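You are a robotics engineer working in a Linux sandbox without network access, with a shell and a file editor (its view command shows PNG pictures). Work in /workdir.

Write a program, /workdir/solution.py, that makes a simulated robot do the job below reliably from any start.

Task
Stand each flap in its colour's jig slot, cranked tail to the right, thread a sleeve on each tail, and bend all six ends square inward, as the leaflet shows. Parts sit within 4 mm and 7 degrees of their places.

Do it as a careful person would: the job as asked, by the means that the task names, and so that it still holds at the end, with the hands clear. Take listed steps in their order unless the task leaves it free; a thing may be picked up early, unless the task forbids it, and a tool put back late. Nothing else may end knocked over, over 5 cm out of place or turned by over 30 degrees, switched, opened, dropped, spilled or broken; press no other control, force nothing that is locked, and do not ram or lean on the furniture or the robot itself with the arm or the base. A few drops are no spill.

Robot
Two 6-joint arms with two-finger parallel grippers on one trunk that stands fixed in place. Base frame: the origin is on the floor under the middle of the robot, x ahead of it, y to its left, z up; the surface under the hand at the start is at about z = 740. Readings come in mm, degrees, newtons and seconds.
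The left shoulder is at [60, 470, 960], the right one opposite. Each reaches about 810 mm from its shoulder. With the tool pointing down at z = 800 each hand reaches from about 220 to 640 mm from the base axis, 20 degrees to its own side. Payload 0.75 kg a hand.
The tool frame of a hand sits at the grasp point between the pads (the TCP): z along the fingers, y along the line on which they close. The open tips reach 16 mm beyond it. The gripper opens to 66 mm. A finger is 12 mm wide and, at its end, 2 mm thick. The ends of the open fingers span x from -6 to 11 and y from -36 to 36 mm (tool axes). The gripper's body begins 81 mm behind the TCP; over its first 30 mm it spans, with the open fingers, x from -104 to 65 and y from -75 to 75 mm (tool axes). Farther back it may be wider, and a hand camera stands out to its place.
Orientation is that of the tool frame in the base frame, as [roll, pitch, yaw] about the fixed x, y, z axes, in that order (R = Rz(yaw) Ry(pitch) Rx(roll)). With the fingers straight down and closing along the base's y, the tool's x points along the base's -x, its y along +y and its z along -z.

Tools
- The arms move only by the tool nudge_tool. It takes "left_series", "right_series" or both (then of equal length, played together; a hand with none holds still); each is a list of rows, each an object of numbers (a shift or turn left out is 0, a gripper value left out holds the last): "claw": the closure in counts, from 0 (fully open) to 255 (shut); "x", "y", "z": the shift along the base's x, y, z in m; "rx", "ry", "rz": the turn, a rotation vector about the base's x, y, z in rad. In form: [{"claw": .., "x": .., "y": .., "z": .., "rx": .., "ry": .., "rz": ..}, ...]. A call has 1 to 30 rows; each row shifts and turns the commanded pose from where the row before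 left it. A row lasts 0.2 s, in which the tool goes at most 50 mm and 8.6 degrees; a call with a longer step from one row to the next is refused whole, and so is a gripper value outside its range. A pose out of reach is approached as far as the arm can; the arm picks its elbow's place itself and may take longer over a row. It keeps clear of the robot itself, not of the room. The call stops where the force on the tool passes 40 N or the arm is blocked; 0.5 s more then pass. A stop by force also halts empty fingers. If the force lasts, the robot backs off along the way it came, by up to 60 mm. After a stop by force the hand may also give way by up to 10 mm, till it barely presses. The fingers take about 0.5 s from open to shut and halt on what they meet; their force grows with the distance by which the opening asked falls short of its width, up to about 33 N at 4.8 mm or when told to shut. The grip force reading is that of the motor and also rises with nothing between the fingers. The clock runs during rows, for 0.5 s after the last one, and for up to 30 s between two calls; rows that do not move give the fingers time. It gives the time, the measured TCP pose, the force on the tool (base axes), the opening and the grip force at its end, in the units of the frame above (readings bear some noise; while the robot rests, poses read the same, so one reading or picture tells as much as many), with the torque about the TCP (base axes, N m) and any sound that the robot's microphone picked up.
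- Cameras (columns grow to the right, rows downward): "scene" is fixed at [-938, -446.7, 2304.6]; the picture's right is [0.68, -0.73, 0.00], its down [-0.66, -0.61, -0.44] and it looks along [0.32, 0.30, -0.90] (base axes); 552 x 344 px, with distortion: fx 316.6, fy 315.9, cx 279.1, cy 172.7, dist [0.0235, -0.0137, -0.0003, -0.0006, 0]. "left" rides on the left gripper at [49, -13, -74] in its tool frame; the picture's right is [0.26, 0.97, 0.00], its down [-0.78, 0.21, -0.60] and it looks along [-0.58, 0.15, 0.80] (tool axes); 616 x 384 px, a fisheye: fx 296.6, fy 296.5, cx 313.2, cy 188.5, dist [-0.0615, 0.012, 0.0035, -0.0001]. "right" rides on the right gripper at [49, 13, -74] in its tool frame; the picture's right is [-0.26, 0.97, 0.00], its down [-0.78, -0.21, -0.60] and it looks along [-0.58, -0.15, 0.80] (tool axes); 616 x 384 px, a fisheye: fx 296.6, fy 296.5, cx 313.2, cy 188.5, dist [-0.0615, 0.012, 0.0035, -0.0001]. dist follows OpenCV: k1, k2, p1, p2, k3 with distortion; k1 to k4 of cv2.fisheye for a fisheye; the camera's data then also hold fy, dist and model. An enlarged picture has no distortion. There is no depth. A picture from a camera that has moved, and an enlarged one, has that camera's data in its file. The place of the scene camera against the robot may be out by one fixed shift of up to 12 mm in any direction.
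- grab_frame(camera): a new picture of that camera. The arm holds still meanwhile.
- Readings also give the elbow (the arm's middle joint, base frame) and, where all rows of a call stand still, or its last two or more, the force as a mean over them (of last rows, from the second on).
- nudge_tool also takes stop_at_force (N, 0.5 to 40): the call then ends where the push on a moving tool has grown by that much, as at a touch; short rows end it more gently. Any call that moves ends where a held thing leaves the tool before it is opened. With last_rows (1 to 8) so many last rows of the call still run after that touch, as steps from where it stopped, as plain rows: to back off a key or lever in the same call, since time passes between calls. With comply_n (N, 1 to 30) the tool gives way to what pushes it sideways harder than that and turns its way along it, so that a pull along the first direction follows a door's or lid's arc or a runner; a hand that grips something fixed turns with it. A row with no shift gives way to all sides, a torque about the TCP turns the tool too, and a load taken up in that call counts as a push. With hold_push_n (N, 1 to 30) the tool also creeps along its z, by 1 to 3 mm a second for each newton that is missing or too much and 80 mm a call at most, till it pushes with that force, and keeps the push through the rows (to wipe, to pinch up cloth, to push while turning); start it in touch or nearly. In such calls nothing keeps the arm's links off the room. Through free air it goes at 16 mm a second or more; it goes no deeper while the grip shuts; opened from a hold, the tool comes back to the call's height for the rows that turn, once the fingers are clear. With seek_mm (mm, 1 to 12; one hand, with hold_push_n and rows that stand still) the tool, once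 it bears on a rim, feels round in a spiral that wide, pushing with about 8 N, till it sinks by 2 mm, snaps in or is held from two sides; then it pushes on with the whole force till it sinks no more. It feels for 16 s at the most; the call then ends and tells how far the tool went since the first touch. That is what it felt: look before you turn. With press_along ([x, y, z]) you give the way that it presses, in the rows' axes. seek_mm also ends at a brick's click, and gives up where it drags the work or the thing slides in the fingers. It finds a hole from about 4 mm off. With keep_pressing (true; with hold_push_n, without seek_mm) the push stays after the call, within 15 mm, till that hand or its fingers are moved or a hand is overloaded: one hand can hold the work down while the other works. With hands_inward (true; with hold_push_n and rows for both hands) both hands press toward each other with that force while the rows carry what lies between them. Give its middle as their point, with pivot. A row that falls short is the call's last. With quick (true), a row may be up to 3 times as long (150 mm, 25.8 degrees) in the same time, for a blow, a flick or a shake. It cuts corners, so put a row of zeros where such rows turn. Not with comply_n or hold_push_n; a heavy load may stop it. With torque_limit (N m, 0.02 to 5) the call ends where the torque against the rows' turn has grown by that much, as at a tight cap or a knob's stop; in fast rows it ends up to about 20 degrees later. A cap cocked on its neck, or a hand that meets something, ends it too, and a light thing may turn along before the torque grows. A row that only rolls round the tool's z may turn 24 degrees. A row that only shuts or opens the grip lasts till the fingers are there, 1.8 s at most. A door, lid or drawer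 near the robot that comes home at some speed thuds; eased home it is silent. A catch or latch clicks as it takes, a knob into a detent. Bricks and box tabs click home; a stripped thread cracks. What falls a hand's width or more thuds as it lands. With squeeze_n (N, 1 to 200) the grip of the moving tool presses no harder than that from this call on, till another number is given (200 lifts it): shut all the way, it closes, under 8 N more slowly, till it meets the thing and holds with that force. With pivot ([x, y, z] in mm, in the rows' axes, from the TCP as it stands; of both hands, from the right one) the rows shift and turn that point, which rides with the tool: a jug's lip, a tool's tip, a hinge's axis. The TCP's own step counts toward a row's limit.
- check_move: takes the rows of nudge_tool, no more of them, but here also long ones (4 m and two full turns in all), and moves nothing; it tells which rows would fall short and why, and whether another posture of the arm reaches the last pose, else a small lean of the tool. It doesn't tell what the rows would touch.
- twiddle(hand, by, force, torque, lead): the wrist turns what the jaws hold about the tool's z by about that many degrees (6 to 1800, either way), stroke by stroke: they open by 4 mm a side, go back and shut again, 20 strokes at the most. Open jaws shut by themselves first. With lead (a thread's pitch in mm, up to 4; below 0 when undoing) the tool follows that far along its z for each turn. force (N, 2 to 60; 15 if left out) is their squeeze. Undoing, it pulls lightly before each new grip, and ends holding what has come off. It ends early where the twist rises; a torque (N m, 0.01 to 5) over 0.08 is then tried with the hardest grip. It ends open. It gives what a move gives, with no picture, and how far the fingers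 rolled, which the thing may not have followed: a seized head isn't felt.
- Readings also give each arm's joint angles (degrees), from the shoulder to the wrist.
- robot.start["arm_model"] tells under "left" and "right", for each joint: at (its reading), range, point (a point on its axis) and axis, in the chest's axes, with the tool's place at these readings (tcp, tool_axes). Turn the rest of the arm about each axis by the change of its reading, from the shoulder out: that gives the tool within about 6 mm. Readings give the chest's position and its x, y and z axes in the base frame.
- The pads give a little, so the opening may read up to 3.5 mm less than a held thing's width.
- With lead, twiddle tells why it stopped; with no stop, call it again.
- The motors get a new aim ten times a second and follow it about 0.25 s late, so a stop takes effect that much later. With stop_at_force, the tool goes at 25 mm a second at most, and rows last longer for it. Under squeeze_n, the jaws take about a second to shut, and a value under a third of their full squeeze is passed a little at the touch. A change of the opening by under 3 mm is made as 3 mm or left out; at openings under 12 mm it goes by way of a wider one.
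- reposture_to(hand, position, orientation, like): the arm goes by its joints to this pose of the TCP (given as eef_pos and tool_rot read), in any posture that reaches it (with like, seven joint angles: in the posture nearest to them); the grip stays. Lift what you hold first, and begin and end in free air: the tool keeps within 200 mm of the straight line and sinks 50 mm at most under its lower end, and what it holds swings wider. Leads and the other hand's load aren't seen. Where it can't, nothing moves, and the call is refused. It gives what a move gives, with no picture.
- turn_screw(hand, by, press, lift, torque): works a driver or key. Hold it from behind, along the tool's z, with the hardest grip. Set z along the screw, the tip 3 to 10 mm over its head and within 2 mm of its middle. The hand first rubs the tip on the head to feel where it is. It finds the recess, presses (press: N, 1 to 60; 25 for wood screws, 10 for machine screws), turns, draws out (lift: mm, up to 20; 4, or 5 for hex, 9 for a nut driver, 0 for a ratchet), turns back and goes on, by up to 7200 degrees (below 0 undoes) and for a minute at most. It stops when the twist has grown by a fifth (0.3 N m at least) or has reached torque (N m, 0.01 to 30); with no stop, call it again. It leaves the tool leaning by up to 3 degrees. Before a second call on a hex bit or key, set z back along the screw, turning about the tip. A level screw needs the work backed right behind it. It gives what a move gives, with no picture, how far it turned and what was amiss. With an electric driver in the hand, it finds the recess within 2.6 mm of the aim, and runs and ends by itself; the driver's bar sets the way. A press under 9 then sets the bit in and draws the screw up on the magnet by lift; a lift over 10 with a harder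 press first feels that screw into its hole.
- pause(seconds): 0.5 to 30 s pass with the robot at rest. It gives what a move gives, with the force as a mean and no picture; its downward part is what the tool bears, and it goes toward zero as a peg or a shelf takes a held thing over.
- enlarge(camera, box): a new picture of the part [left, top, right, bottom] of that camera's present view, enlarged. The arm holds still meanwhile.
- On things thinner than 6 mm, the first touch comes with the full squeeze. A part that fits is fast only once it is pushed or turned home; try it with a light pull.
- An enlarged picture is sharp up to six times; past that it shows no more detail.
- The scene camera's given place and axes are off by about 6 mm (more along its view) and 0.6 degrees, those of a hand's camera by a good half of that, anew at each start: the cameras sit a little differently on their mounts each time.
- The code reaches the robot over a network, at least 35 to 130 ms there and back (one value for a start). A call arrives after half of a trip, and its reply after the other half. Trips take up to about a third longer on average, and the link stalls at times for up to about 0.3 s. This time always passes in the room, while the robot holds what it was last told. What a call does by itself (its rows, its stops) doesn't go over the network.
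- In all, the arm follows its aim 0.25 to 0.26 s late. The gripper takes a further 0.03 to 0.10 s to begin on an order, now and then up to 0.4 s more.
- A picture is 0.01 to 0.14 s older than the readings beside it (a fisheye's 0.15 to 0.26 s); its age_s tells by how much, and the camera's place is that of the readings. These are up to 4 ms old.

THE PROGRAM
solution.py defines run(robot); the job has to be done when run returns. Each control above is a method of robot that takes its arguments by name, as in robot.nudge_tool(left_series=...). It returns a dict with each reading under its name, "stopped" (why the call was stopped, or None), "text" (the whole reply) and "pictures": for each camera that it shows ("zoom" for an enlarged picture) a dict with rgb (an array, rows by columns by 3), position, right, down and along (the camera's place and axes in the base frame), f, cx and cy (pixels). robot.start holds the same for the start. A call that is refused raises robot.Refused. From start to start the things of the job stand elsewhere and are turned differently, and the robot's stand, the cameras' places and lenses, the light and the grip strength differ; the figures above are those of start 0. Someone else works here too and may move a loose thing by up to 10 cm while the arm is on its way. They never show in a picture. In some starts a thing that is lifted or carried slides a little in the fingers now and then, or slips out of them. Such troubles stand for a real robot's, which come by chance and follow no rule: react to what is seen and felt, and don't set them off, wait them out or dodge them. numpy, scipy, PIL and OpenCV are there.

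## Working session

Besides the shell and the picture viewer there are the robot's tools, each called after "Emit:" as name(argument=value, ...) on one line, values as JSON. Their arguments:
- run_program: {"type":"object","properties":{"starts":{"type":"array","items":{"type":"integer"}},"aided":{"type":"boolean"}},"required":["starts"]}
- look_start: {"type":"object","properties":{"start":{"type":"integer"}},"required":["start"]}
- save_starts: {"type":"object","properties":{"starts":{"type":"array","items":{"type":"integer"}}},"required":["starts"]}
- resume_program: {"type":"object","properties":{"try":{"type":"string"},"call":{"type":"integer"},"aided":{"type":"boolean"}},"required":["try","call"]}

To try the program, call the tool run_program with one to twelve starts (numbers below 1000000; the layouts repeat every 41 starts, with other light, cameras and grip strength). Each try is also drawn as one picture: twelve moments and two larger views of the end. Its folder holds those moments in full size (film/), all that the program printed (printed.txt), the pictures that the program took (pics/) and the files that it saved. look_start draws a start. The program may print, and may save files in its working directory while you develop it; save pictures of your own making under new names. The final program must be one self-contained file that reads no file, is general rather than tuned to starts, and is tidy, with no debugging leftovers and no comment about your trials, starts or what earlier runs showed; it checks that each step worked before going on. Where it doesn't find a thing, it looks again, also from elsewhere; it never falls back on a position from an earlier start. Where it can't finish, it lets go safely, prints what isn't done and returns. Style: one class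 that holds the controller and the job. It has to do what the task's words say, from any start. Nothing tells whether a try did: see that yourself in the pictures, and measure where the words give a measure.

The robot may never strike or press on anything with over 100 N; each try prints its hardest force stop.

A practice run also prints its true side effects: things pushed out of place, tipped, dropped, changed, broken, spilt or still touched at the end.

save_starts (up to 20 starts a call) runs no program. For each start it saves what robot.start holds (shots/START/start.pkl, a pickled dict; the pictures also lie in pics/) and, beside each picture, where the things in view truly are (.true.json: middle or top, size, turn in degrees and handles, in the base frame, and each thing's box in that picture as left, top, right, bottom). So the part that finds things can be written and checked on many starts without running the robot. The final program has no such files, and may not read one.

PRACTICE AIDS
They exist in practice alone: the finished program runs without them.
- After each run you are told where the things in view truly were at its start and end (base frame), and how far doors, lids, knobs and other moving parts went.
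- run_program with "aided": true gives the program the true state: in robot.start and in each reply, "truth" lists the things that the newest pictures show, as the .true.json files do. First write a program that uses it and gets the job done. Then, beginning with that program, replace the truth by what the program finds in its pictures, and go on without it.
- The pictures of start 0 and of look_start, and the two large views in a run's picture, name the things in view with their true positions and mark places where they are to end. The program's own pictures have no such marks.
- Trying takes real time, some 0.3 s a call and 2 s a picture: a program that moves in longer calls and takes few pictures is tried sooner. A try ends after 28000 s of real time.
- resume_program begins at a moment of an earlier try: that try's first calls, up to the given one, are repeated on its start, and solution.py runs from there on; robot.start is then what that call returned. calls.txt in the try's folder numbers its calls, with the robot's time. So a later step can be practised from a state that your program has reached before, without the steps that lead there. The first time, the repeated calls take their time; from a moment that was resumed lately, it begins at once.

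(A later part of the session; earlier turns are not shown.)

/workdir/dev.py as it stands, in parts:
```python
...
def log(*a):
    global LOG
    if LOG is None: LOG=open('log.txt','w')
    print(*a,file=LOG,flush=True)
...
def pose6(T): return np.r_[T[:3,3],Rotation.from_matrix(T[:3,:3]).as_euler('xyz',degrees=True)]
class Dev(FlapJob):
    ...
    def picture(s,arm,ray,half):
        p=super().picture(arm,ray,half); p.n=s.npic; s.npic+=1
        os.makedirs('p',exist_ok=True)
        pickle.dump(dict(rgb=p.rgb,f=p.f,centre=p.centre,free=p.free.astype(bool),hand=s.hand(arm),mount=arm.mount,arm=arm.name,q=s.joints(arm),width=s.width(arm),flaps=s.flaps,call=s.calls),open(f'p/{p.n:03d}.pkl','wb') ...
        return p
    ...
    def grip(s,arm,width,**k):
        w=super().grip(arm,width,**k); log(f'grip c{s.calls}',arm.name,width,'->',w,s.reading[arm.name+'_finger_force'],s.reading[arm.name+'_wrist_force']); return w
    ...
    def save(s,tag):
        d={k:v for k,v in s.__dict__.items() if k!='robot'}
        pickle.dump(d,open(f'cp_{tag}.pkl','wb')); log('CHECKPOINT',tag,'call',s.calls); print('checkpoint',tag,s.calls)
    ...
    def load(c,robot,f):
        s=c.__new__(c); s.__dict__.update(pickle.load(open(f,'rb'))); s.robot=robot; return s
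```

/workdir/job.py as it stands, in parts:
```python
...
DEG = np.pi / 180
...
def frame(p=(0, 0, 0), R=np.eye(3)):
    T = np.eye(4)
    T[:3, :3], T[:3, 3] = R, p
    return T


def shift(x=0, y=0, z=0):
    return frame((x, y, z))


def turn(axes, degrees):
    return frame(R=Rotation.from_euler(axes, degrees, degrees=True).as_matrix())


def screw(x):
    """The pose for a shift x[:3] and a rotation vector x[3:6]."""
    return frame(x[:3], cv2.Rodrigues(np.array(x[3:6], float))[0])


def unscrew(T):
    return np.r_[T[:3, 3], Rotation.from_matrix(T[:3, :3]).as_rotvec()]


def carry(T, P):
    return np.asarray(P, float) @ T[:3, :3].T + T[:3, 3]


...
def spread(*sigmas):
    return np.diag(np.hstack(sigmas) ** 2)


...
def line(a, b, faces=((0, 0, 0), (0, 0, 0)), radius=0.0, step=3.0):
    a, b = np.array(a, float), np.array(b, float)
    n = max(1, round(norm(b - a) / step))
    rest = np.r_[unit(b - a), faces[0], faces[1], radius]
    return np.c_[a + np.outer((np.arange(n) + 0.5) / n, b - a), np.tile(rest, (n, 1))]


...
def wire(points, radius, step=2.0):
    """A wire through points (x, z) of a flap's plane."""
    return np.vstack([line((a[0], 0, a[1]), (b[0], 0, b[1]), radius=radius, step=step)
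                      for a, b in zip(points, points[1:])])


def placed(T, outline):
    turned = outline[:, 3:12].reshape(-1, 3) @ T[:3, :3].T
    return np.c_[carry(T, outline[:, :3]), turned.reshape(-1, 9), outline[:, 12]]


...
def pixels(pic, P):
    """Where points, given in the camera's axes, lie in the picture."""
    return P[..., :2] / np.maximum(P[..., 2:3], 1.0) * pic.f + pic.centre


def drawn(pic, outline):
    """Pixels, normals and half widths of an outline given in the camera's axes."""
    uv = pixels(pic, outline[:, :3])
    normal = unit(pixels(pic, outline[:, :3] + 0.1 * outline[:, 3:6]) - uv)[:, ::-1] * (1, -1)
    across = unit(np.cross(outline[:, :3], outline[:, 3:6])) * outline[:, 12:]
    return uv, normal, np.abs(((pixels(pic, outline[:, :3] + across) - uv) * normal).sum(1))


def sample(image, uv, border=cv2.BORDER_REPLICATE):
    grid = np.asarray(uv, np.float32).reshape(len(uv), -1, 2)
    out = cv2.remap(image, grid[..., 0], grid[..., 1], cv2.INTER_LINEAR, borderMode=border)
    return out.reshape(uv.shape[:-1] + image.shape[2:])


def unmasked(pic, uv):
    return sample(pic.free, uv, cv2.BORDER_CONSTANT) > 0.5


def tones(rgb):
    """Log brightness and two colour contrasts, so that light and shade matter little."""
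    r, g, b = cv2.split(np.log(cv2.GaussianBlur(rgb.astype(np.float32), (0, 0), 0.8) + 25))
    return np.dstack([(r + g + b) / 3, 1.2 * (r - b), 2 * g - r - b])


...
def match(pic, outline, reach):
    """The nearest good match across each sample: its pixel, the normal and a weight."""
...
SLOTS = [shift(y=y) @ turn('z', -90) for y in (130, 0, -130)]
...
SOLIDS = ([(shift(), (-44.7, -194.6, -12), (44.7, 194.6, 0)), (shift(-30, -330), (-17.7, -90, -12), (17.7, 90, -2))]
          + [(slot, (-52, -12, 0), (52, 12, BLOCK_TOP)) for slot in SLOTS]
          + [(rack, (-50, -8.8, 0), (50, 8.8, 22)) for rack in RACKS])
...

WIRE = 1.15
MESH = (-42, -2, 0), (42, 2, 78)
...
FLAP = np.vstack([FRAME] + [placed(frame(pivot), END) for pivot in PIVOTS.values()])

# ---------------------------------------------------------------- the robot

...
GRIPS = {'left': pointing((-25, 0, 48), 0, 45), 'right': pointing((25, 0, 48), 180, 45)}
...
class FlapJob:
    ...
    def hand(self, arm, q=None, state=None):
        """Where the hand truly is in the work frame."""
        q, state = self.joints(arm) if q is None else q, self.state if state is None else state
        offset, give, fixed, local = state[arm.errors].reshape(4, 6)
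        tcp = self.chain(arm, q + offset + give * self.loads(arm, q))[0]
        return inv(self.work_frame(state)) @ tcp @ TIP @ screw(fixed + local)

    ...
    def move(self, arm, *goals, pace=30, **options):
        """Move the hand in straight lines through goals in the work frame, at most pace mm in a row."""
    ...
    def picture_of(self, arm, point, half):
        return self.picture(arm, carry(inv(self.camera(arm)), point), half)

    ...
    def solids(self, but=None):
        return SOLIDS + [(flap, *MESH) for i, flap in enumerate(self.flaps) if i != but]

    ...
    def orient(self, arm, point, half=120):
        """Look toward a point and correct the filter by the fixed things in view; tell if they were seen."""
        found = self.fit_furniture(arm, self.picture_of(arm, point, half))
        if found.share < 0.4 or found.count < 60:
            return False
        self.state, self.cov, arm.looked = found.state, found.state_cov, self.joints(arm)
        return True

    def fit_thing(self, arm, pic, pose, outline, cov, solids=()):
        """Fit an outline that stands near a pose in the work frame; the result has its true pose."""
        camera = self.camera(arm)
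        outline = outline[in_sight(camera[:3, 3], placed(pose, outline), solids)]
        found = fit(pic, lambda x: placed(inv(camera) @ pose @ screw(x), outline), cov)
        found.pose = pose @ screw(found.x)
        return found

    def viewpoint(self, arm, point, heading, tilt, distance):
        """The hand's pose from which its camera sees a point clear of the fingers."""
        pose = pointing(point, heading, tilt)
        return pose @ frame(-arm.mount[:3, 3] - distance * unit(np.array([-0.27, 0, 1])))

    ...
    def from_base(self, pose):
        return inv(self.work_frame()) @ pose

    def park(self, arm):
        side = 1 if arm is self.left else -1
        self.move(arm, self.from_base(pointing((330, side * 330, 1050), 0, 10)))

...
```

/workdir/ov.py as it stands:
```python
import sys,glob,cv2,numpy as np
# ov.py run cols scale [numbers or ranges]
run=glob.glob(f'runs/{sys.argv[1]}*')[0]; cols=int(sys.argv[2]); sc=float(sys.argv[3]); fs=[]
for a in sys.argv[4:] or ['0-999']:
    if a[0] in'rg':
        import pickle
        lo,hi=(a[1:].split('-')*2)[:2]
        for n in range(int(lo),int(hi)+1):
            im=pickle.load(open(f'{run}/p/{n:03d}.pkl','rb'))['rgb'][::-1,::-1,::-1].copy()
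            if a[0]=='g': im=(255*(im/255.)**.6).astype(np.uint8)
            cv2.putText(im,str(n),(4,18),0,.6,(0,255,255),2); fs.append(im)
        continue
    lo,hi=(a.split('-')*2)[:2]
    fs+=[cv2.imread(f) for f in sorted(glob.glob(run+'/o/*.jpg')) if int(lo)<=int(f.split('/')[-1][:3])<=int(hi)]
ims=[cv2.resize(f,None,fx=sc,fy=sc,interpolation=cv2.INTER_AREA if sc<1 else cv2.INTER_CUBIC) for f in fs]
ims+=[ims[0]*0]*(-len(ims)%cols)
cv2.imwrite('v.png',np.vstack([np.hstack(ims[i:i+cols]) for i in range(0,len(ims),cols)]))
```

View /workdir/v.png

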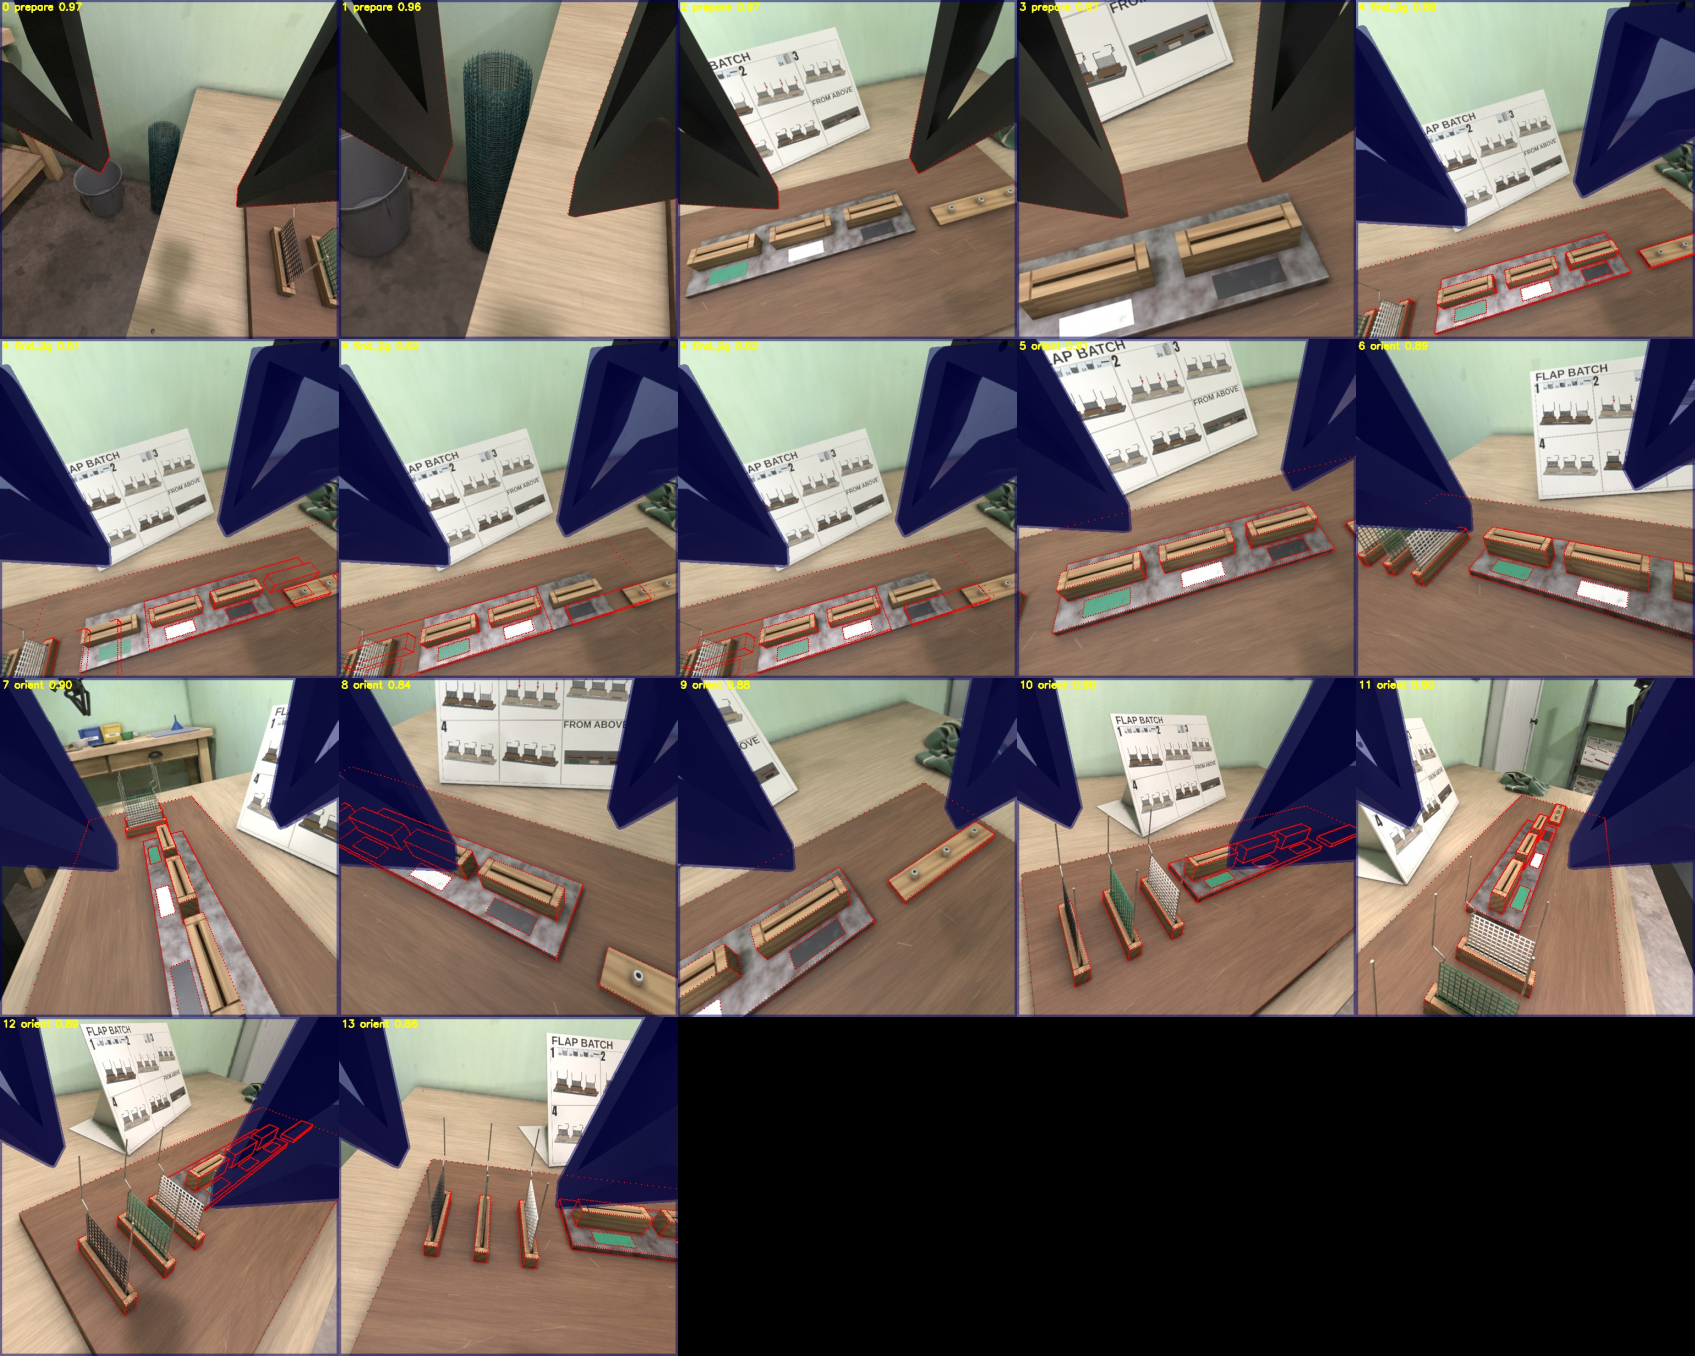

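```bash
cd /workdir; cat > solution.py <<'E'
import sys; sys.path.insert(0,'/workdir')
from dev import *
def run(robot):
    j=Dev.load(robot,'/workdir/runs/011_start0/cp_prep.pkl'); L,R=j.left,j.right
    i=1; F=j.flaps[i]; c=carry(F,(0,0,70))
    j.move(L,j.viewpoint(L,c,-30,35,300)); j.orient(L,c,130)
    f=j.fit_thing(L,j.picture_of(L,c,90),F,FLAP,spread(2,1,.5,2*DEG,1*DEG,1*DEG),j.solids(i)); F=f.pose
    j.grip(L,34)
    j.move(L,F@GRIPS['left']@shift(z=-80)); j.orient(L,carry(F,(0,0,0)),150)
    f=j.fit_thing(L,j.picture_of(L,c,120),F,FLAP,f.cov+spread([.5]*3,[.3*DEG]*3),j.solids(i)); F=f.pose
    j.move(L,F@GRIPS['left'],pace=15); j.picture(L,np.array([0,0,1.]),190)
    j.grip(L,0); held=inv(j.hand(L))@F
    j.picture(L,np.array([0,0,1.]),190)
    H=j.hand(L)
    j.move(L,shift(z=45)@H,pace=12)
    j.fit_thing(L,j.picture(L,np.array([0,0,1.]),190),j.hand(L)@held,FLAP,spread([2]*3,[2*DEG]*3))
    over=j.from_base(shift(400,0,950)@turn('z',-90))
    j.move(L,shift(-100,0,190)@H,over@inv(held))
    j.flaps[i]=F=j.hand(L)@held; c=carry(F,(0,0,65))
    j.fit_thing(L,j.picture(L,np.array([0,0,1.]),190),F,FLAP,spread([2]*3,[2*DEG]*3))
    j.save('over')
    for hd,tl in((60,50),(35,50),(90,45)):
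        j.move(R,j.viewpoint(R,c,hd,tl,260 if hd<90 else 220)); 
        j.fit_thing(R,j.picture_of(R,c,110),F,FLAP,spread([4]*3,[2*DEG]*3))
        j.picture_of(R,carry(F,(0,0,20)),60)
E
```

```text
(no output)
```

Emit:
resume_program(try="011_start0", call=35)

```text
start 0: the program ran to its end; ended at 84 s after 24 calls; force stops 0; side effects: fl green is still touched; picture: runs/012_start0/film.png
truly, at the start (base frame, mm): green leaf flap middle [435.0, 88.0, 820.0], turned 0.0 degrees; barrel sleeve middle [430.0, -510.0, 775.0], turned -90.0 degrees; white leaf flap middle [435.0, 23.0, 820.0], turned 0.0 degrees; barrel sleeve middle [430.0, -570.0, 775.0], turned -90.0 degrees; black leaf flap middle [435.0, 153.0, 820.0], turned 0.0 degrees; barrel sleeve middle [430.0, -630.0, 775.0], turned -90.0 degrees; black flap leg end middle [390.0, 155.0, 880.0], turned to -0.0 degrees (shut -110.0, open 110.0); green flap leg end middle [390.0, 90.0, 880.0], turned to -0.0 degrees (shut -110.0, open 110.0); white flap leg end middle [390.0, 25.0, 880.0], turned to 0.0 degrees (shut -110.0, open 110.0); flap jig middle [460.0, -240.0, 781.0], turned -90.0 degrees; flap work board middle [430.0, -240.0, 760.0], turned -90.0 degrees
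truly, at the end (base frame, mm): green leaf flap middle [392.0, -11.0, 1014.0], turned -91.0 degrees; white leaf flap middle [435.0, 23.0, 820.0], turned 0.0 degrees; black leaf flap middle [435.0, 153.0, 820.0], turned 0.0 degrees; green flap leg end middle [393.0, 35.0, 1073.0], turned to -0.0 degrees (shut -110.0, open 110.0); green flap tail end middle [391.0, -55.0, 1092.0], turned to 0.0 degrees (shut -110.0, open 110.0); white flap leg end middle [390.0, 25.0, 880.0], turned to -0.0 degrees (shut -110.0, open 110.0); white flap tail end middle [480.0, 26.0, 898.0], turned to 0.0 degrees (shut -110.0, open 110.0); black flap tail end middle [480.0, 156.0, 898.0], turned to 0.0 degrees (shut -110.0, open 110.0); flap jig middle [460.0, -240.0, 781.0], turned -90.0 degrees; flap work board middle [430.0, -240.0, 760.0], turned -90.0 degrees
truly, parts that move: black flap leg end turns from -110 (shut) to 110 (open) degrees: -0 at the start, -0 to -0 on the way, -0 at the end; green flap leg end turns from -110 (shut) to 110 (open) degrees: -0 at the start, -0 to -0 on the way, -0 at the end; white flap leg end turns from -110 (shut) to 110 (open) degrees: 0 at the start, 0 to 0 on the way, -0 at the end; green flap tail end turns from -110 (shut) to 110 (open) degrees: 0 at the start, 0 to 0 on the way, 0 at the end; black flap tail end turns from -110 (shut) to 110 (open) degrees: 0 at the start, 0 to 0 on the way, 0 at the end; white flap tail end turns from -110 (shut) to 110 (open) degrees: -0 at the start, -0 to -0 on the way, 0 at the end
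checkpoint over 50
```

```bash
cd /workdir; cat runs/012*/log.txt; python ov.py 012 5 0.6 14-21 r19 22-26 r22 r23 r25 r27
```

```text
move c36 t55 left run at [-148.4  412.1  202.6] err [-0.4 -0.7  1.1] q [ 58. -10. 123. -26.  39.  47.] dq [ 0.07 -0.21  0.12 -0.04 -0.28  0.46] F [0.3, -0.5, -0.7] w 66.0
  fit p14 fit_furniture<orient share 0.88 n 760 chi 1 x [ 0.1   0.31 -0.09  0.23  0.11 -0.12] sd [0.45 0.58 0.33 0.09 0.06 0.06] 0.0s
  fit p15 fit_thing<run share 0.87 n 124 chi 1 x [-0.31 -0.66  0.06  0.55  0.23  0.15] sd [0.84 0.43 0.46 0.26 0.48 0.13] 0.0s
grip c39 left 34 -> 34.0 0.0 [-0.6, 1.0, -0.4]
move c40 t59 left run at [-112.3  328.5   95.7] err [-0.8 -0.1  2.8] q [ 70.  23. 107. -61.  49. 115.] dq [ 0.15 -0.38  0.05  0.12  0.23 -0.19] F [-0.3, -0.3, 0.1] w 34.0
  fit p16 fit_furniture<orient share 0.85 n 367 chi 2 x [-0.3   0.23 -0.59  0.42 -0.08 -0.25] sd [0.32 0.31 0.2  0.09 0.08 0.07] 0.1s
  fit p17 fit_thing<run share 0.82 n 148 chi 2 x [-0.33  0.6   0.3  -0.2  -0.07 -0.11] sd [0.78 0.15 0.48 0.09 0.42 0.08] 0.0s
move c43 t62 left run at [-54.7 325.3  37.6] err [ 0.8 -1.9  1.2] q [ 62.  34. 102. -69.  41. 119.] dq [-0.01  0.02 -0.27 -0.06 -0.12 -0.11] F [0.9, -0.8, -0.6] w 34.0
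grip c45 left 0 -> 0.7 33.1 [0.3, -1.0, 0.1]
move c47 t66 left run at [-54.3 327.1  82.2] err [-0.3  0.6 -0.3] q [ 62.  28. 101. -63.  44. 111.] dq [ 0.02 -0.09  0.36 -0.53 -0.18  0.69] F [0.4, -1.8, -0.7] w 0.7
  fit p20 fit_thing<run share 0.77 n 78 chi 1 x [ 0.67 -0.69  0.59 -0.77  0.53  0.66] sd [1.59 0.25 1.4  0.28 1.34 0.29] 0.1s
move c49 t73 left run at [-68.9 257.2 230.5] err [-1.1 -1.4  2.3] q [ 42.  20.  83.  43.  52. -66.] dq [ 0.15 -0.17 -0.01  0.23 -0.11 -0.5 ] F [-0.1, -0.4, -0.4] w 0.7
  fit p21 fit_thing<run share 0.77 n 79 chi 0 x [ 0.34 -0.63  0.25 -0.52  0.31  0.39] sd [1.59 0.25 1.41 0.31 1.45 0.3 ] 0.1s
CHECKPOINT over call 50
move c51 t77 right run at [-131.1  104.8  332.6] err [-0.9 -0.3  0.3] q [ 45. -15. 109.  18.  42. -24.] dq [-0.01 -0.22  0.23  0.27 -0.12 -0.19] F [-2.9, 0.0, -0.9] w 66.0
  fit p22 fit_thing<run share 0.75 n 166 chi 1 x [-2.13 -0.33  0.09  0.38  0.79 -0.34] sd [2.07 1.13 1.07 0.17 0.26 0.34] 0.1s
move c54 t80 right run at [-180.   143.8  332.6] err [-1.1  0.7  0.3] q [ 71. -11. 106. -37.  51.  52.] dq [ 0.03 -0.05 -0.07  0.43 -0.07 -0.25] F [0.0, 0.3, -0.1] w 66.0
  fit p24 fit_thing<run share 0.79 n 167 chi 1 x [-0.72 -1.47 -1.97 -0.31 -0.86  0.16] sd [0.61 0.89 0.55 0.34 0.2  0.37] 0.1s
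move c57 t83 right run at [-56.9 132.6 327.1] err [ 0.8 -1.7  2.7] q [ 32.  11.  78.  38.  72. -64.] dq [-0.09 -0.38 -0.03 -0.38 -0.1  -0.03] F [0.0, -0.3, -0.3] w 66.0
  fit p26 fit_thing<run share 0.84 n 154 chi 2 x [ 2.19 -0.22 -3.48 -0.46  1.5   0.48] sd [3.6  0.14 2.94 0.08 1.58 0.08] 0.1s
```

View /workdir/v.png

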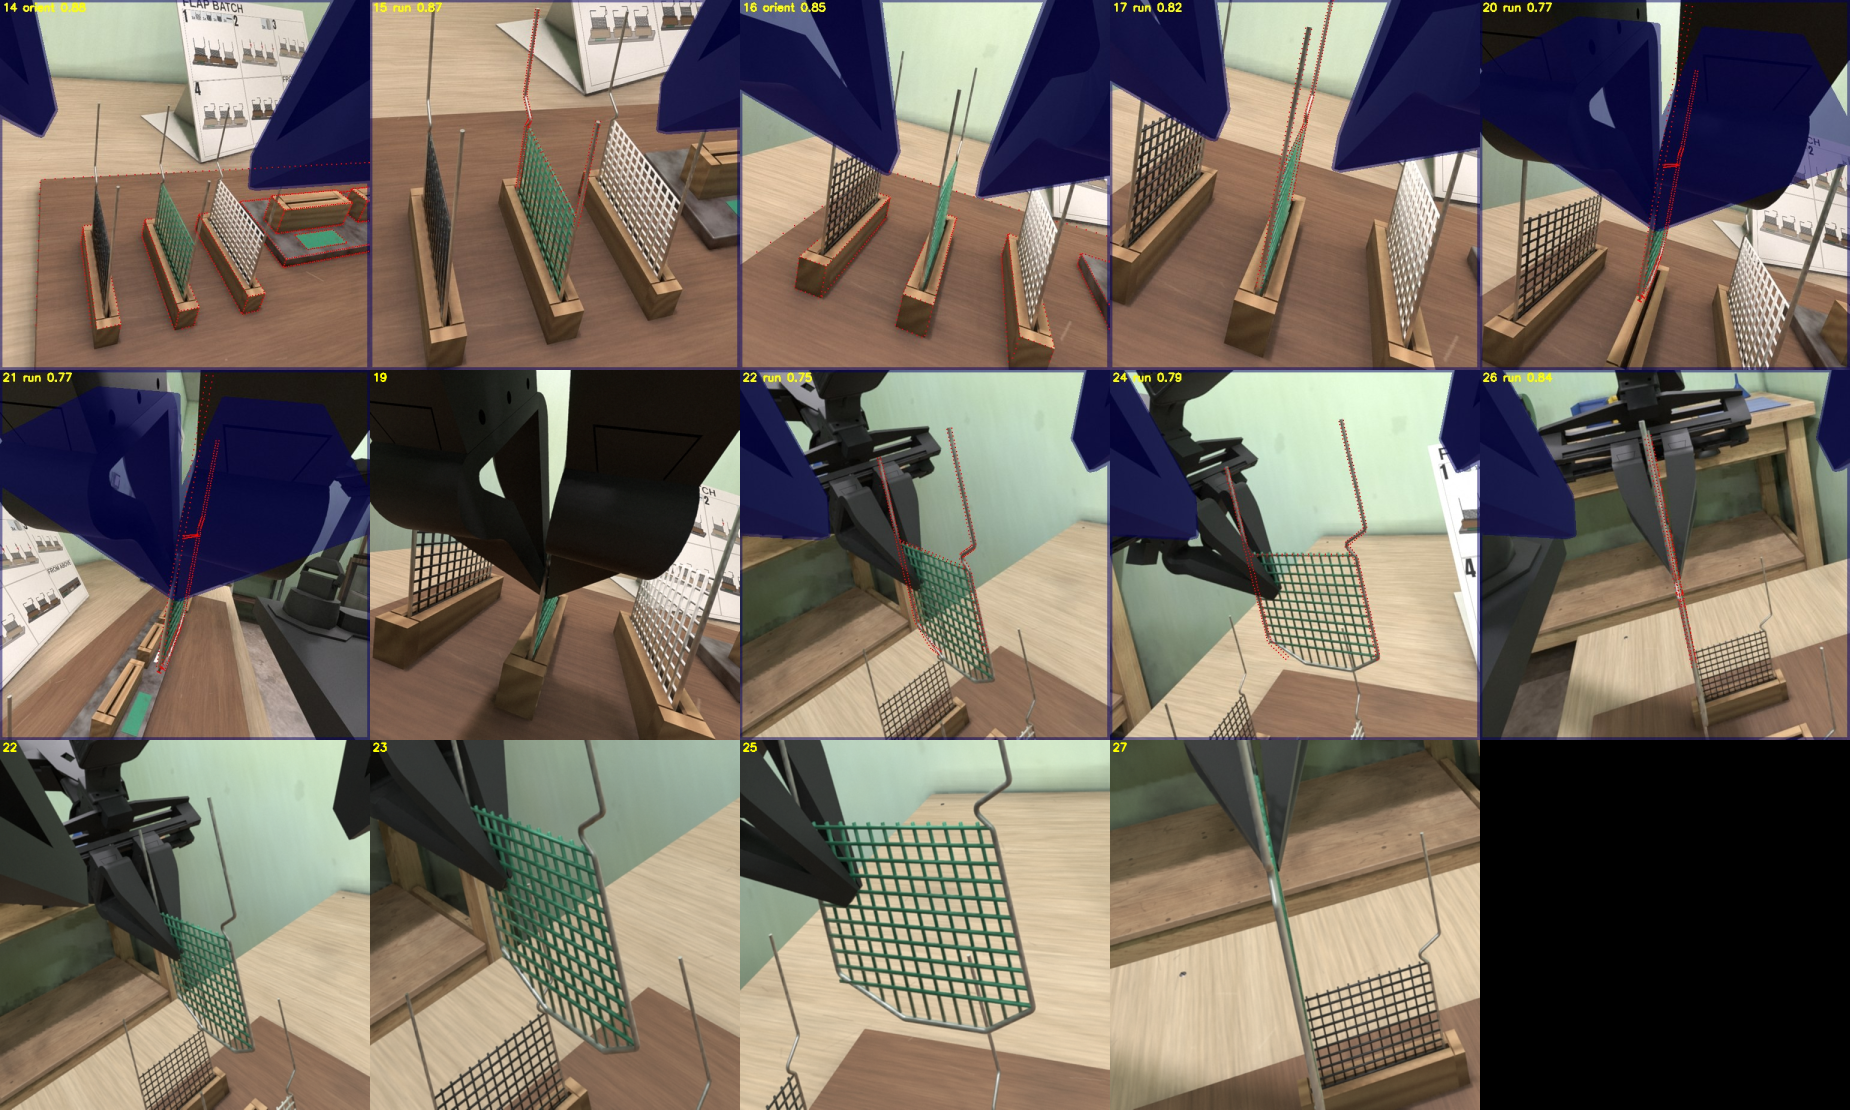

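```bash
cd /workdir; cat > off.py <<'E'
from dev import *
import dev,glob
fit=dev._fit
def loadp(run,n):
    d=pickle.load(open(glob.glob(f'runs/{run}*')[0]+f'/p/{n:03d}.pkl','rb')); p=SimpleNamespace(**d); p.free=p.free.astype(np.float32); p.tones=tones(p.rgb); p.C=p.hand@p.mount; p.n=n; return p
E
cat > t1.py <<'E'
from off import *
from scipy.optimize import least_squares
def flap(g):
    cv,fw,fv,a,bu,bv,c,top,r,rm=g
    return np.vstack([wire([(-40,138),(-40,cv+1)],r),wire([(-40,cv),(-fw,fv),(fw,fv),(40,cv),(40,a),(bu,bv),(50,c),(50,156)],r),wire([(-20,top),(36,top)],rm)])
def flapn(g):
    cv,fw,fv,a,bu,bv,c,top,r,rm=g; out=[]
    for A,B,n,rr in(((-40,136),(-40,16),40,r),((-40,cv),(-fw,fv),10,r),((-fw,fv),(fw,fv),14,r),((fw,fv),(40,cv),10,r),((40,cv),(40,a),20,r),((40,a),(bu,bv),6,r),((bu,bv),(50,c),10,r),((50,c),(50,154),25,r),((-20,top),(36,top),15,rm)):
        out.append(wire([A,B],rr,step=norm(np.subtract(A,B))/n))
    return np.vstack(out)
g=np.array([12,18,1.2,75,35.5,83,92,76.5,1.15,.6])
ps=[loadp('012',n) for n in(22,23,24,25)]; Fs=[]
for p in ps:
    F=p.flaps[1]; r=fit(p,lambda x:placed(inv(p.C)@F@screw(x),flapn(g)),spread([3]*3,[1.5*DEG]*3)); Fs.append(F@screw(r.x)); print(r.share,r.x)
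for reach in(10,7,5,3,3):
    M=[match(p,placed(inv(p.C)@F,flapn(g)),reach) for p,F in zip(ps,Fs)]
    def res(y):
        gg=np.r_[y[:8],g[8:]]
        return np.concatenate([np.sqrt(w)*((pixels(p,carry(inv(p.C)@F@screw(y[8+6*(i//2):14+6*(i//2)]),flapn(gg)[:,:3]))-a)*n).sum(1) for i,(p,F,(a,n,w)) in enumerate(zip(ps,Fs,M))]+[(y[7:8]-76.5)*3])
    if reach==10: Fs[1]=Fs[0]; Fs[3]=Fs[2]
    y=least_squares(res,np.r_[g[:8],np.zeros(12)],loss='cauchy',x_scale='jac').x; g[:8]=y[:8]; Fs=[F@screw(y[8+6*(i//2):14+6*(i//2)]) for i,F in enumerate(Fs)]
    print(g,np.median(np.abs(res(y))))
ims=[]
for p,F in list(zip(ps,Fs))[2:]:
    u,v=np.meshgrid(np.arange(-55,65,1/6),np.arange(165,-8,-1/6)); uv=pixels(p,carry(inv(p.C)@F,np.stack([u,0*u,v],-1))).astype(np.float32)
    im=cv2.remap(p.rgb[:,:,::-1],uv[...,0],uv[...,1],cv2.INTER_CUBIC)
    for a in range(-50,61,10):
        for b in range(0,161,10): cv2.circle(im,((a+55)*6,(165-b)*6),2,(0,0,255),-1)
    ims.append(im)
cv2.imwrite('v.png',np.hstack(ims))
E
python t1.py
```

```text
0.7881330164467416 [-1.35 -0.73  0.43  0.01  0.01 -0.01]
0.7371308008829752 [ 0.17 -0.55 -1.42 -0.   -0.01  0.  ]
0.7828588178080897 [-0.65 -1.56 -1.93 -0.01 -0.02  0.  ]
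0.6917063805364794 [-1.   -1.18 -0.66  0.01 -0.    0.  ]
[16.74 17.44  5.13 76.26 35.07 83.31 91.95 76.5   1.15  0.6 ] 2.2728845256004826
[17.21 17.82  5.32 76.23 35.1  83.53 92.2  76.5   1.15  0.6 ] 0.5568156705738617
[17.71 18.3   5.74 76.27 35.15 83.57 92.21 76.5   1.15  0.6 ] 0.5042218158257074
[17.94 18.54  6.02 76.41 35.12 83.51 92.19 76.5   1.15  0.6 ] 0.4018442576535618
[18.16 18.8   6.24 76.42 35.17 83.51 92.19 76.5   1.15  0.6 ] 0.41199387926208725
```

View /workdir/v.png

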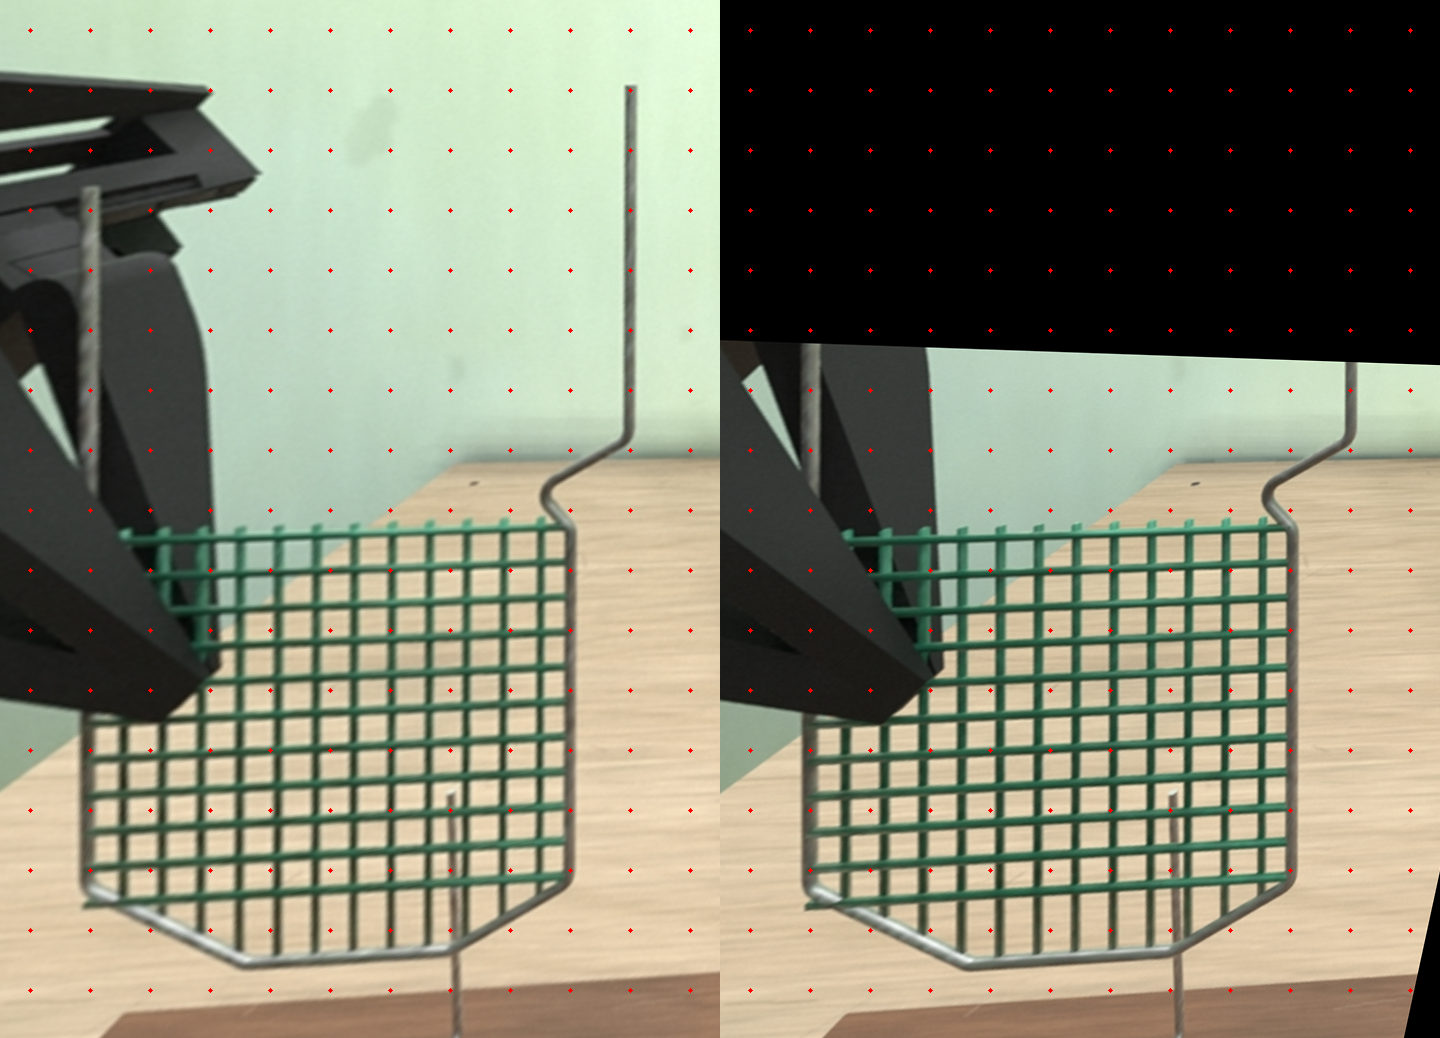

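```bash
cd /workdir; python - <<'E'
s=open('job.py').read()
s=s.replace('''def placed(T, outline):''','''def rim(height, radius, faces, count):
    """A circle round the z axis; faces are the upward and outward parts of the faces' normals there."""
    angle = (np.arange(count) + 0.5) * 2 * np.pi / count
    out, up = np.c_[np.cos(angle), np.sin(angle), 0 * angle], np.tile((0, 0, 1.0), (count, 1))
    return np.c_[radius * out + height * up, np.cross(up, out), faces[0] * up, faces[1] * out, 0 * angle]


def placed(T, outline):''')
open('job.py','w').write(s)
E
cat > t1.py <<'E'
from off import *
from scipy.optimize import least_squares
def flapn(g):
    cv,fw,fv,a,bu,bv,c,top,pitch,r,rm=g; out=[]
    L=[((-40,136),(-40,16),40,r),((-40,cv),(-fw,fv),10,r),((-fw,fv),(fw,fv),14,r),((fw,fv),(40,cv),10,r),((40,cv),(40,a),20,r),((40,a),(bu,bv),6,r),((bu,bv),(50,c),10,r),((50,c),(50,154),25,r)]
    L+=[((-19.05-3.175,top-k*pitch),(34.925,top-k*pitch),9,rm) for k in range(11)]
    for A,B,n,rr in L:
        out.append(wire([A,B],rr,step=norm(np.subtract(A,B))/n))
    for u,v in((-40,138),(50,156)): out+=[line((u-.5,0,v),(u+.5,0,v),step=.1)]
    return np.vstack(out)
g=np.array([13,19,1.2,76,35.2,83.5,92,76.5,6.35,1.15,.65])
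ps=[loadp('012',n) for n in(22,23,24,25)]; Fs=[]
for p in ps:
    F=p.flaps[1]; r=fit(p,lambda x:placed(inv(p.C)@F@screw(x),flapn(g)),spread([2]*3,[1*DEG]*3)); Fs.append(F@screw(r.x)); print(r.share,r.x)
Fs[1]=Fs[0]; Fs[3]=Fs[2]
for reach in(8,7,5,5,3,3):
    M=[match(p,placed(inv(p.C)@F,flapn(g)),reach) for p,F in zip(ps,Fs)]
    def res(y):
        gg=np.r_[y[:9],g[9:]]
        return np.concatenate([np.sqrt(w)*((pixels(p,carry(inv(p.C)@F@screw(y[9+6*(i//2):15+6*(i//2)]),flapn(gg)[:,:3]))-a)*n).sum(1) for i,(p,F,(a,n,w)) in enumerate(zip(ps,Fs,M))])
    y=least_squares(res,np.r_[g[:9],np.zeros(12)],loss='cauchy',x_scale='jac').x; g[:9]=y[:9]; Fs=[F@screw(y[9+6*(i//2):15+6*(i//2)]) for i,F in enumerate(Fs)]
    print(g,np.median(np.abs(res(y))))
print([unscrew(inv(ps[0].flaps[1])@F)*[1,1,1,57,57,57] for F in Fs[::2]])
ims=[]
for p,F in list(zip(ps,Fs))[1:3]:
    u,v=np.meshgrid(np.arange(-55,65,1/6),np.arange(165,-8,-1/6)); uv=pixels(p,carry(inv(p.C)@F,np.stack([u,0*u,v],-1))).astype(np.float32)
    im=cv2.remap(p.rgb[:,:,::-1],uv[...,0],uv[...,1],cv2.INTER_CUBIC)
    for a,_,b in flapn(g)[:,:3]: cv2.circle(im,(round((a+55)*6),round((165-b)*6)),2,(0,0,255),-1)
    ims.append(im)
cv2.imwrite('v.png',np.hstack(ims))
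E
python t1.py
```

```text
0.799631708940583 [-0.78 -0.88 -1.51 -0.   -0.01 -0.  ]
0.7028466586408944 [ 0.12 -0.54 -1.2  -0.   -0.01  0.  ]
0.8780016028362772 [-0.97 -0.93 -1.68  0.   -0.01  0.  ]
0.6280813217163086 [-0.89 -1.03 -0.93  0.01 -0.01 -0.  ]
[10.94 19.26 -0.6  74.13 34.97 82.69 91.45 75.49  6.4   1.15  0.65] 2.433911839757703
[10.77 20.2  -0.43 74.64 34.87 82.63 91.51 75.52  6.38  1.15  0.65] 0.42102900054088443
[10.74 20.15 -0.39 74.52 34.82 82.62 91.56 75.53  6.38  1.15  0.65] 0.30189940611344457
[10.86 20.2  -0.24 74.59 34.82 82.67 91.61 75.58  6.38  1.15  0.65] 0.40342812941650275
[10.83 20.2  -0.26 74.77 34.79 82.63 91.6  75.57  6.38  1.15  0.65] 0.299579244787601
[10.82 20.11 -0.3  74.77 34.73 82.62 91.63 75.57  6.38  1.15  0.65] 0.27679230721443526
[array([-1.48,  0.75, -1.67,  0.2 , -0.58,  0.18]), array([-1.66,  0.32, -1.6 ,  0.24, -0.56,  0.51])]
```

View /workdir/v.png

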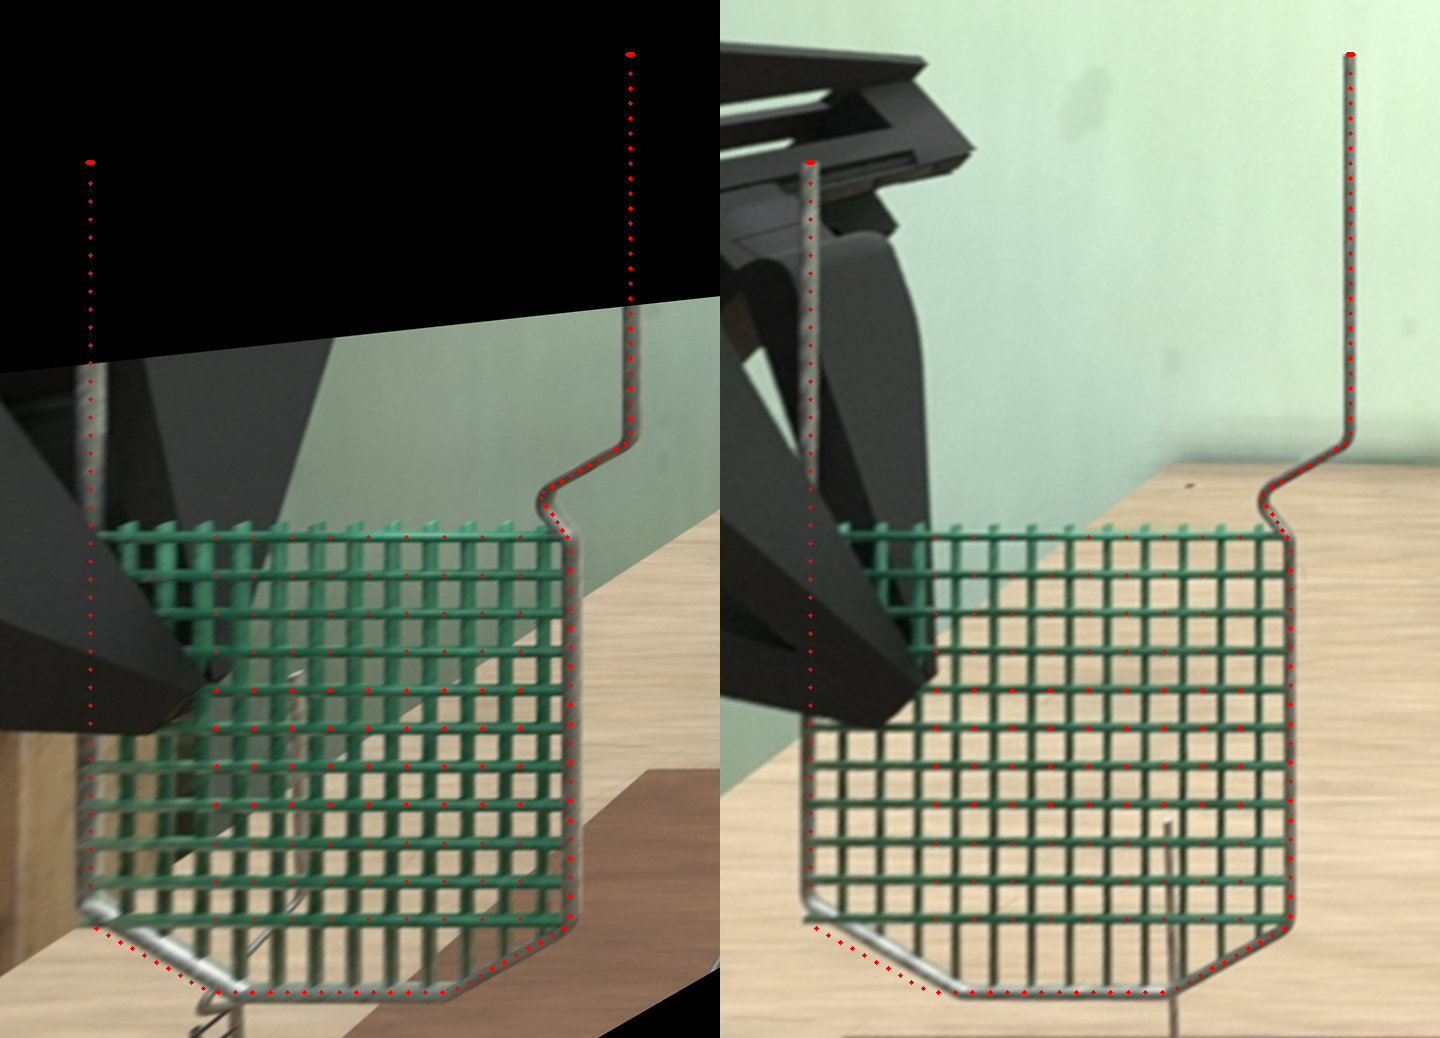

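```bash
cd /workdir; python - <<'E'
s=open('job.py').read()
a=s.index("WIRE = 1.15"); b=s.index("# ---------------------------------------------------------------- the robot")
s=s[:a]+'''WIRE = 1.0
MESH = (-42, -2, 0), (42, 2, 78)
FRAME = np.vstack([wire([(-40, 106), (-40, 16), (-15, 1), (20, 1), (40, 12), (40, 75.7), (34.7, 83.5), (50, 92.5), (50, 124)], WIRE),
                   wire([(-38, 76.5), (38, 76.5)], 0.6, step=3.175)])
END_LENGTH = 32.4
PIVOTS = {'tail': (50, 0, 124), 'leg': (-40, 0, 106)}
END = np.vstack([wire([(0, 0), (0, END_LENGTH)], WIRE)] + [line(-0.4 * a + (0, 0, END_LENGTH), 0.4 * a + (0, 0, END_LENGTH), step=0.3) for a in np.eye(3)[:2]])
FLAP = np.vstack([FRAME] + [placed(frame(pivot), END) for pivot in PIVOTS.values()])

'''+s[b:]
open('job.py','w').write(s)
E
cat > t2.py <<'E'
from off import *
for n,i in((17,1),(15,1),(24,1),(23,1),(27,1),(26,1)):
    p=loadp('012',n); F=p.flaps[i]
    r=fit(p,lambda x:placed(inv(p.C)@F@screw(x),FLAP),spread([2]*3,[1*DEG]*3)); F=F@screw(r.x)
    for seg in([(50,96),(50,150)],[(-40,85),(-40,135)]):
        O=placed(inv(p.C)@F,wire(seg,1.0)); uv,nn,h=drawn(p,O); k=unmasked(p,uv)
        if k.sum()<5: continue
        off=np.arange(-2,2.01,.02); lin=(p.rgb.astype(np.float32))
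        prof=sample(lin,uv[k][:,None]+(off[None]*h[k][:,None])[...,None]*nn[k][:,None]).mean(0)
        g=norm(np.gradient(cv2.GaussianBlur(prof,(0,0),sigmaX=.01,sigmaY=3),axis=0),axis=1)
        lo=off[g[off<-.4].argmax()]; hi=off[off>.4][g[off>.4].argmax()]
        print(n,round(r.share,2),r.x*[1,1,1,57,57,57],seg[0],'px/mm',h.mean().round(1),lo.round(2),hi.round(2),(hi-lo).round(2))
E
python t2.py
cat > solution.py <<'E'
import sys; sys.path.insert(0,'/workdir')
from dev import *
def run(robot):
    j=Dev.load(robot,'/workdir/runs/012_start0/cp_over.pkl'); L,R=j.left,j.right
    i=1; F=j.flaps[i]; c=carry(F,(0,0,75))
    j.move(R,j.viewpoint(R,c,55,50,250))
    f=j.fit_thing(R,j.picture_of(R,c,115),F,FLAP,spread([3]*3,[1.5*DEG]*3)); F=f.pose
    j.grip(R,40)
    j.move(R,F@GRIPS['right']@shift(z=-70))
    f=j.fit_thing(R,j.picture_of(R,c,170),F,FLAP,f.cov+spread([1]*3,[.3*DEG]*3)); F=f.pose
    j.move(R,F@GRIPS['right'],pace=15)
    f=j.fit_thing(R,j.picture_of(R,carry(F,(30,0,50)),190),F,FLAP,f.cov+spread([.7]*3,[.3*DEG]*3)); F=f.pose
    j.grip(R,0); held=inv(j.hand(R))@F
    j.grip(L,40); j.move(L,j.hand(L)@shift(z=-70)); j.park(L)
    S=SLOTS[0]
    j.move(R,shift(-70,0,170)@S@inv(held),shift(0,0,60)@S@inv(held))
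    j.flaps[i]=F=j.hand(R)@held
    j.orient(R,carry(S,(0,0,34)),130)
    f=j.fit_thing(R,j.picture_of(R,carry(F,(20,0,10)),90),j.hand(R)@held,FLAP,spread([1.5]*3,[1*DEG]*3)); held=inv(j.hand(R))@f.pose
    j.move(R,shift(0,0,40)@S@inv(held),pace=10)
    j.orient(R,carry(S,(0,0,34)),130); log('foot',pose6(inv(S)@j.hand(R)@held))
    j.save('mouth')
    for z in (28,15,5,0):
        j.move(R,shift(0,0,z)@S@inv(held),pace=6); j.orient(R,carry(S,(0,0,34)),130); log('foot',pose6(inv(S)@j.hand(R)@held))
    j.grip(R,30); j.move(R,j.hand(R)@shift(z=-70)); j.flaps[i]=F=S; c=carry(F,(0,0,80)); j.grip(R,66)
    j.move(R,j.viewpoint(R,c,30,45,280)); j.orient(R,carry(S,(0,0,20)),130)
    f=j.fit_thing(R,j.picture_of(R,c,100),F,FLAP,spread([2]*3,[1*DEG]*3),SOLIDS); j.flaps[i]=f.pose
    j.save('one')
E
```

```text
17 0.86 [ 0.31 -0.   -0.36  0.32  0.14 -0.02] (50, 96) px/mm 2.6 -0.98 0.9 1.88
17 0.86 [ 0.31 -0.   -0.36  0.32  0.14 -0.02] (-40, 85) px/mm 4.2 -0.96 0.96 1.92
15 0.84 [ 0.68 -1.36 -1.08  0.42  0.12  0.27] (50, 96) px/mm 2.6 -0.86 0.92 1.78
15 0.84 [ 0.68 -1.36 -1.08  0.42  0.12  0.27] (-40, 85) px/mm 3.5 -0.64 1.24 1.88
24 0.85 [-1.11 -0.84 -1.92  0.14 -0.58  0.09] (50, 96) px/mm 3.0 -0.88 0.92 1.8
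24 0.85 [-1.11 -0.84 -1.92  0.14 -0.58  0.09] (-40, 85) px/mm 2.6 -1.04 0.8 1.84
23 0.83 [ 0.2  -0.43 -1.42  0.14 -0.34 -0.15] (50, 96) px/mm 5.7 -0.76 0.88 1.64
23 0.83 [ 0.2  -0.43 -1.42  0.14 -0.34 -0.15] (-40, 85) px/mm 4.3 -0.94 1.04 1.98
27 0.77 [ 0.13 -0.43 -0.26 -0.12  0.01  0.09] (50, 96) px/mm 7.7 -1.0 1.04 2.04
26 0.83 [ 1.82  0.16  0.6  -0.01  0.21  0.01] (50, 96) px/mm 4.4 -1.02 1.04 2.06
26 0.83 [ 1.82  0.16  0.6  -0.01  0.21  0.01] (-40, 85) px/mm 2.7 -0.74 0.96 1.7
```

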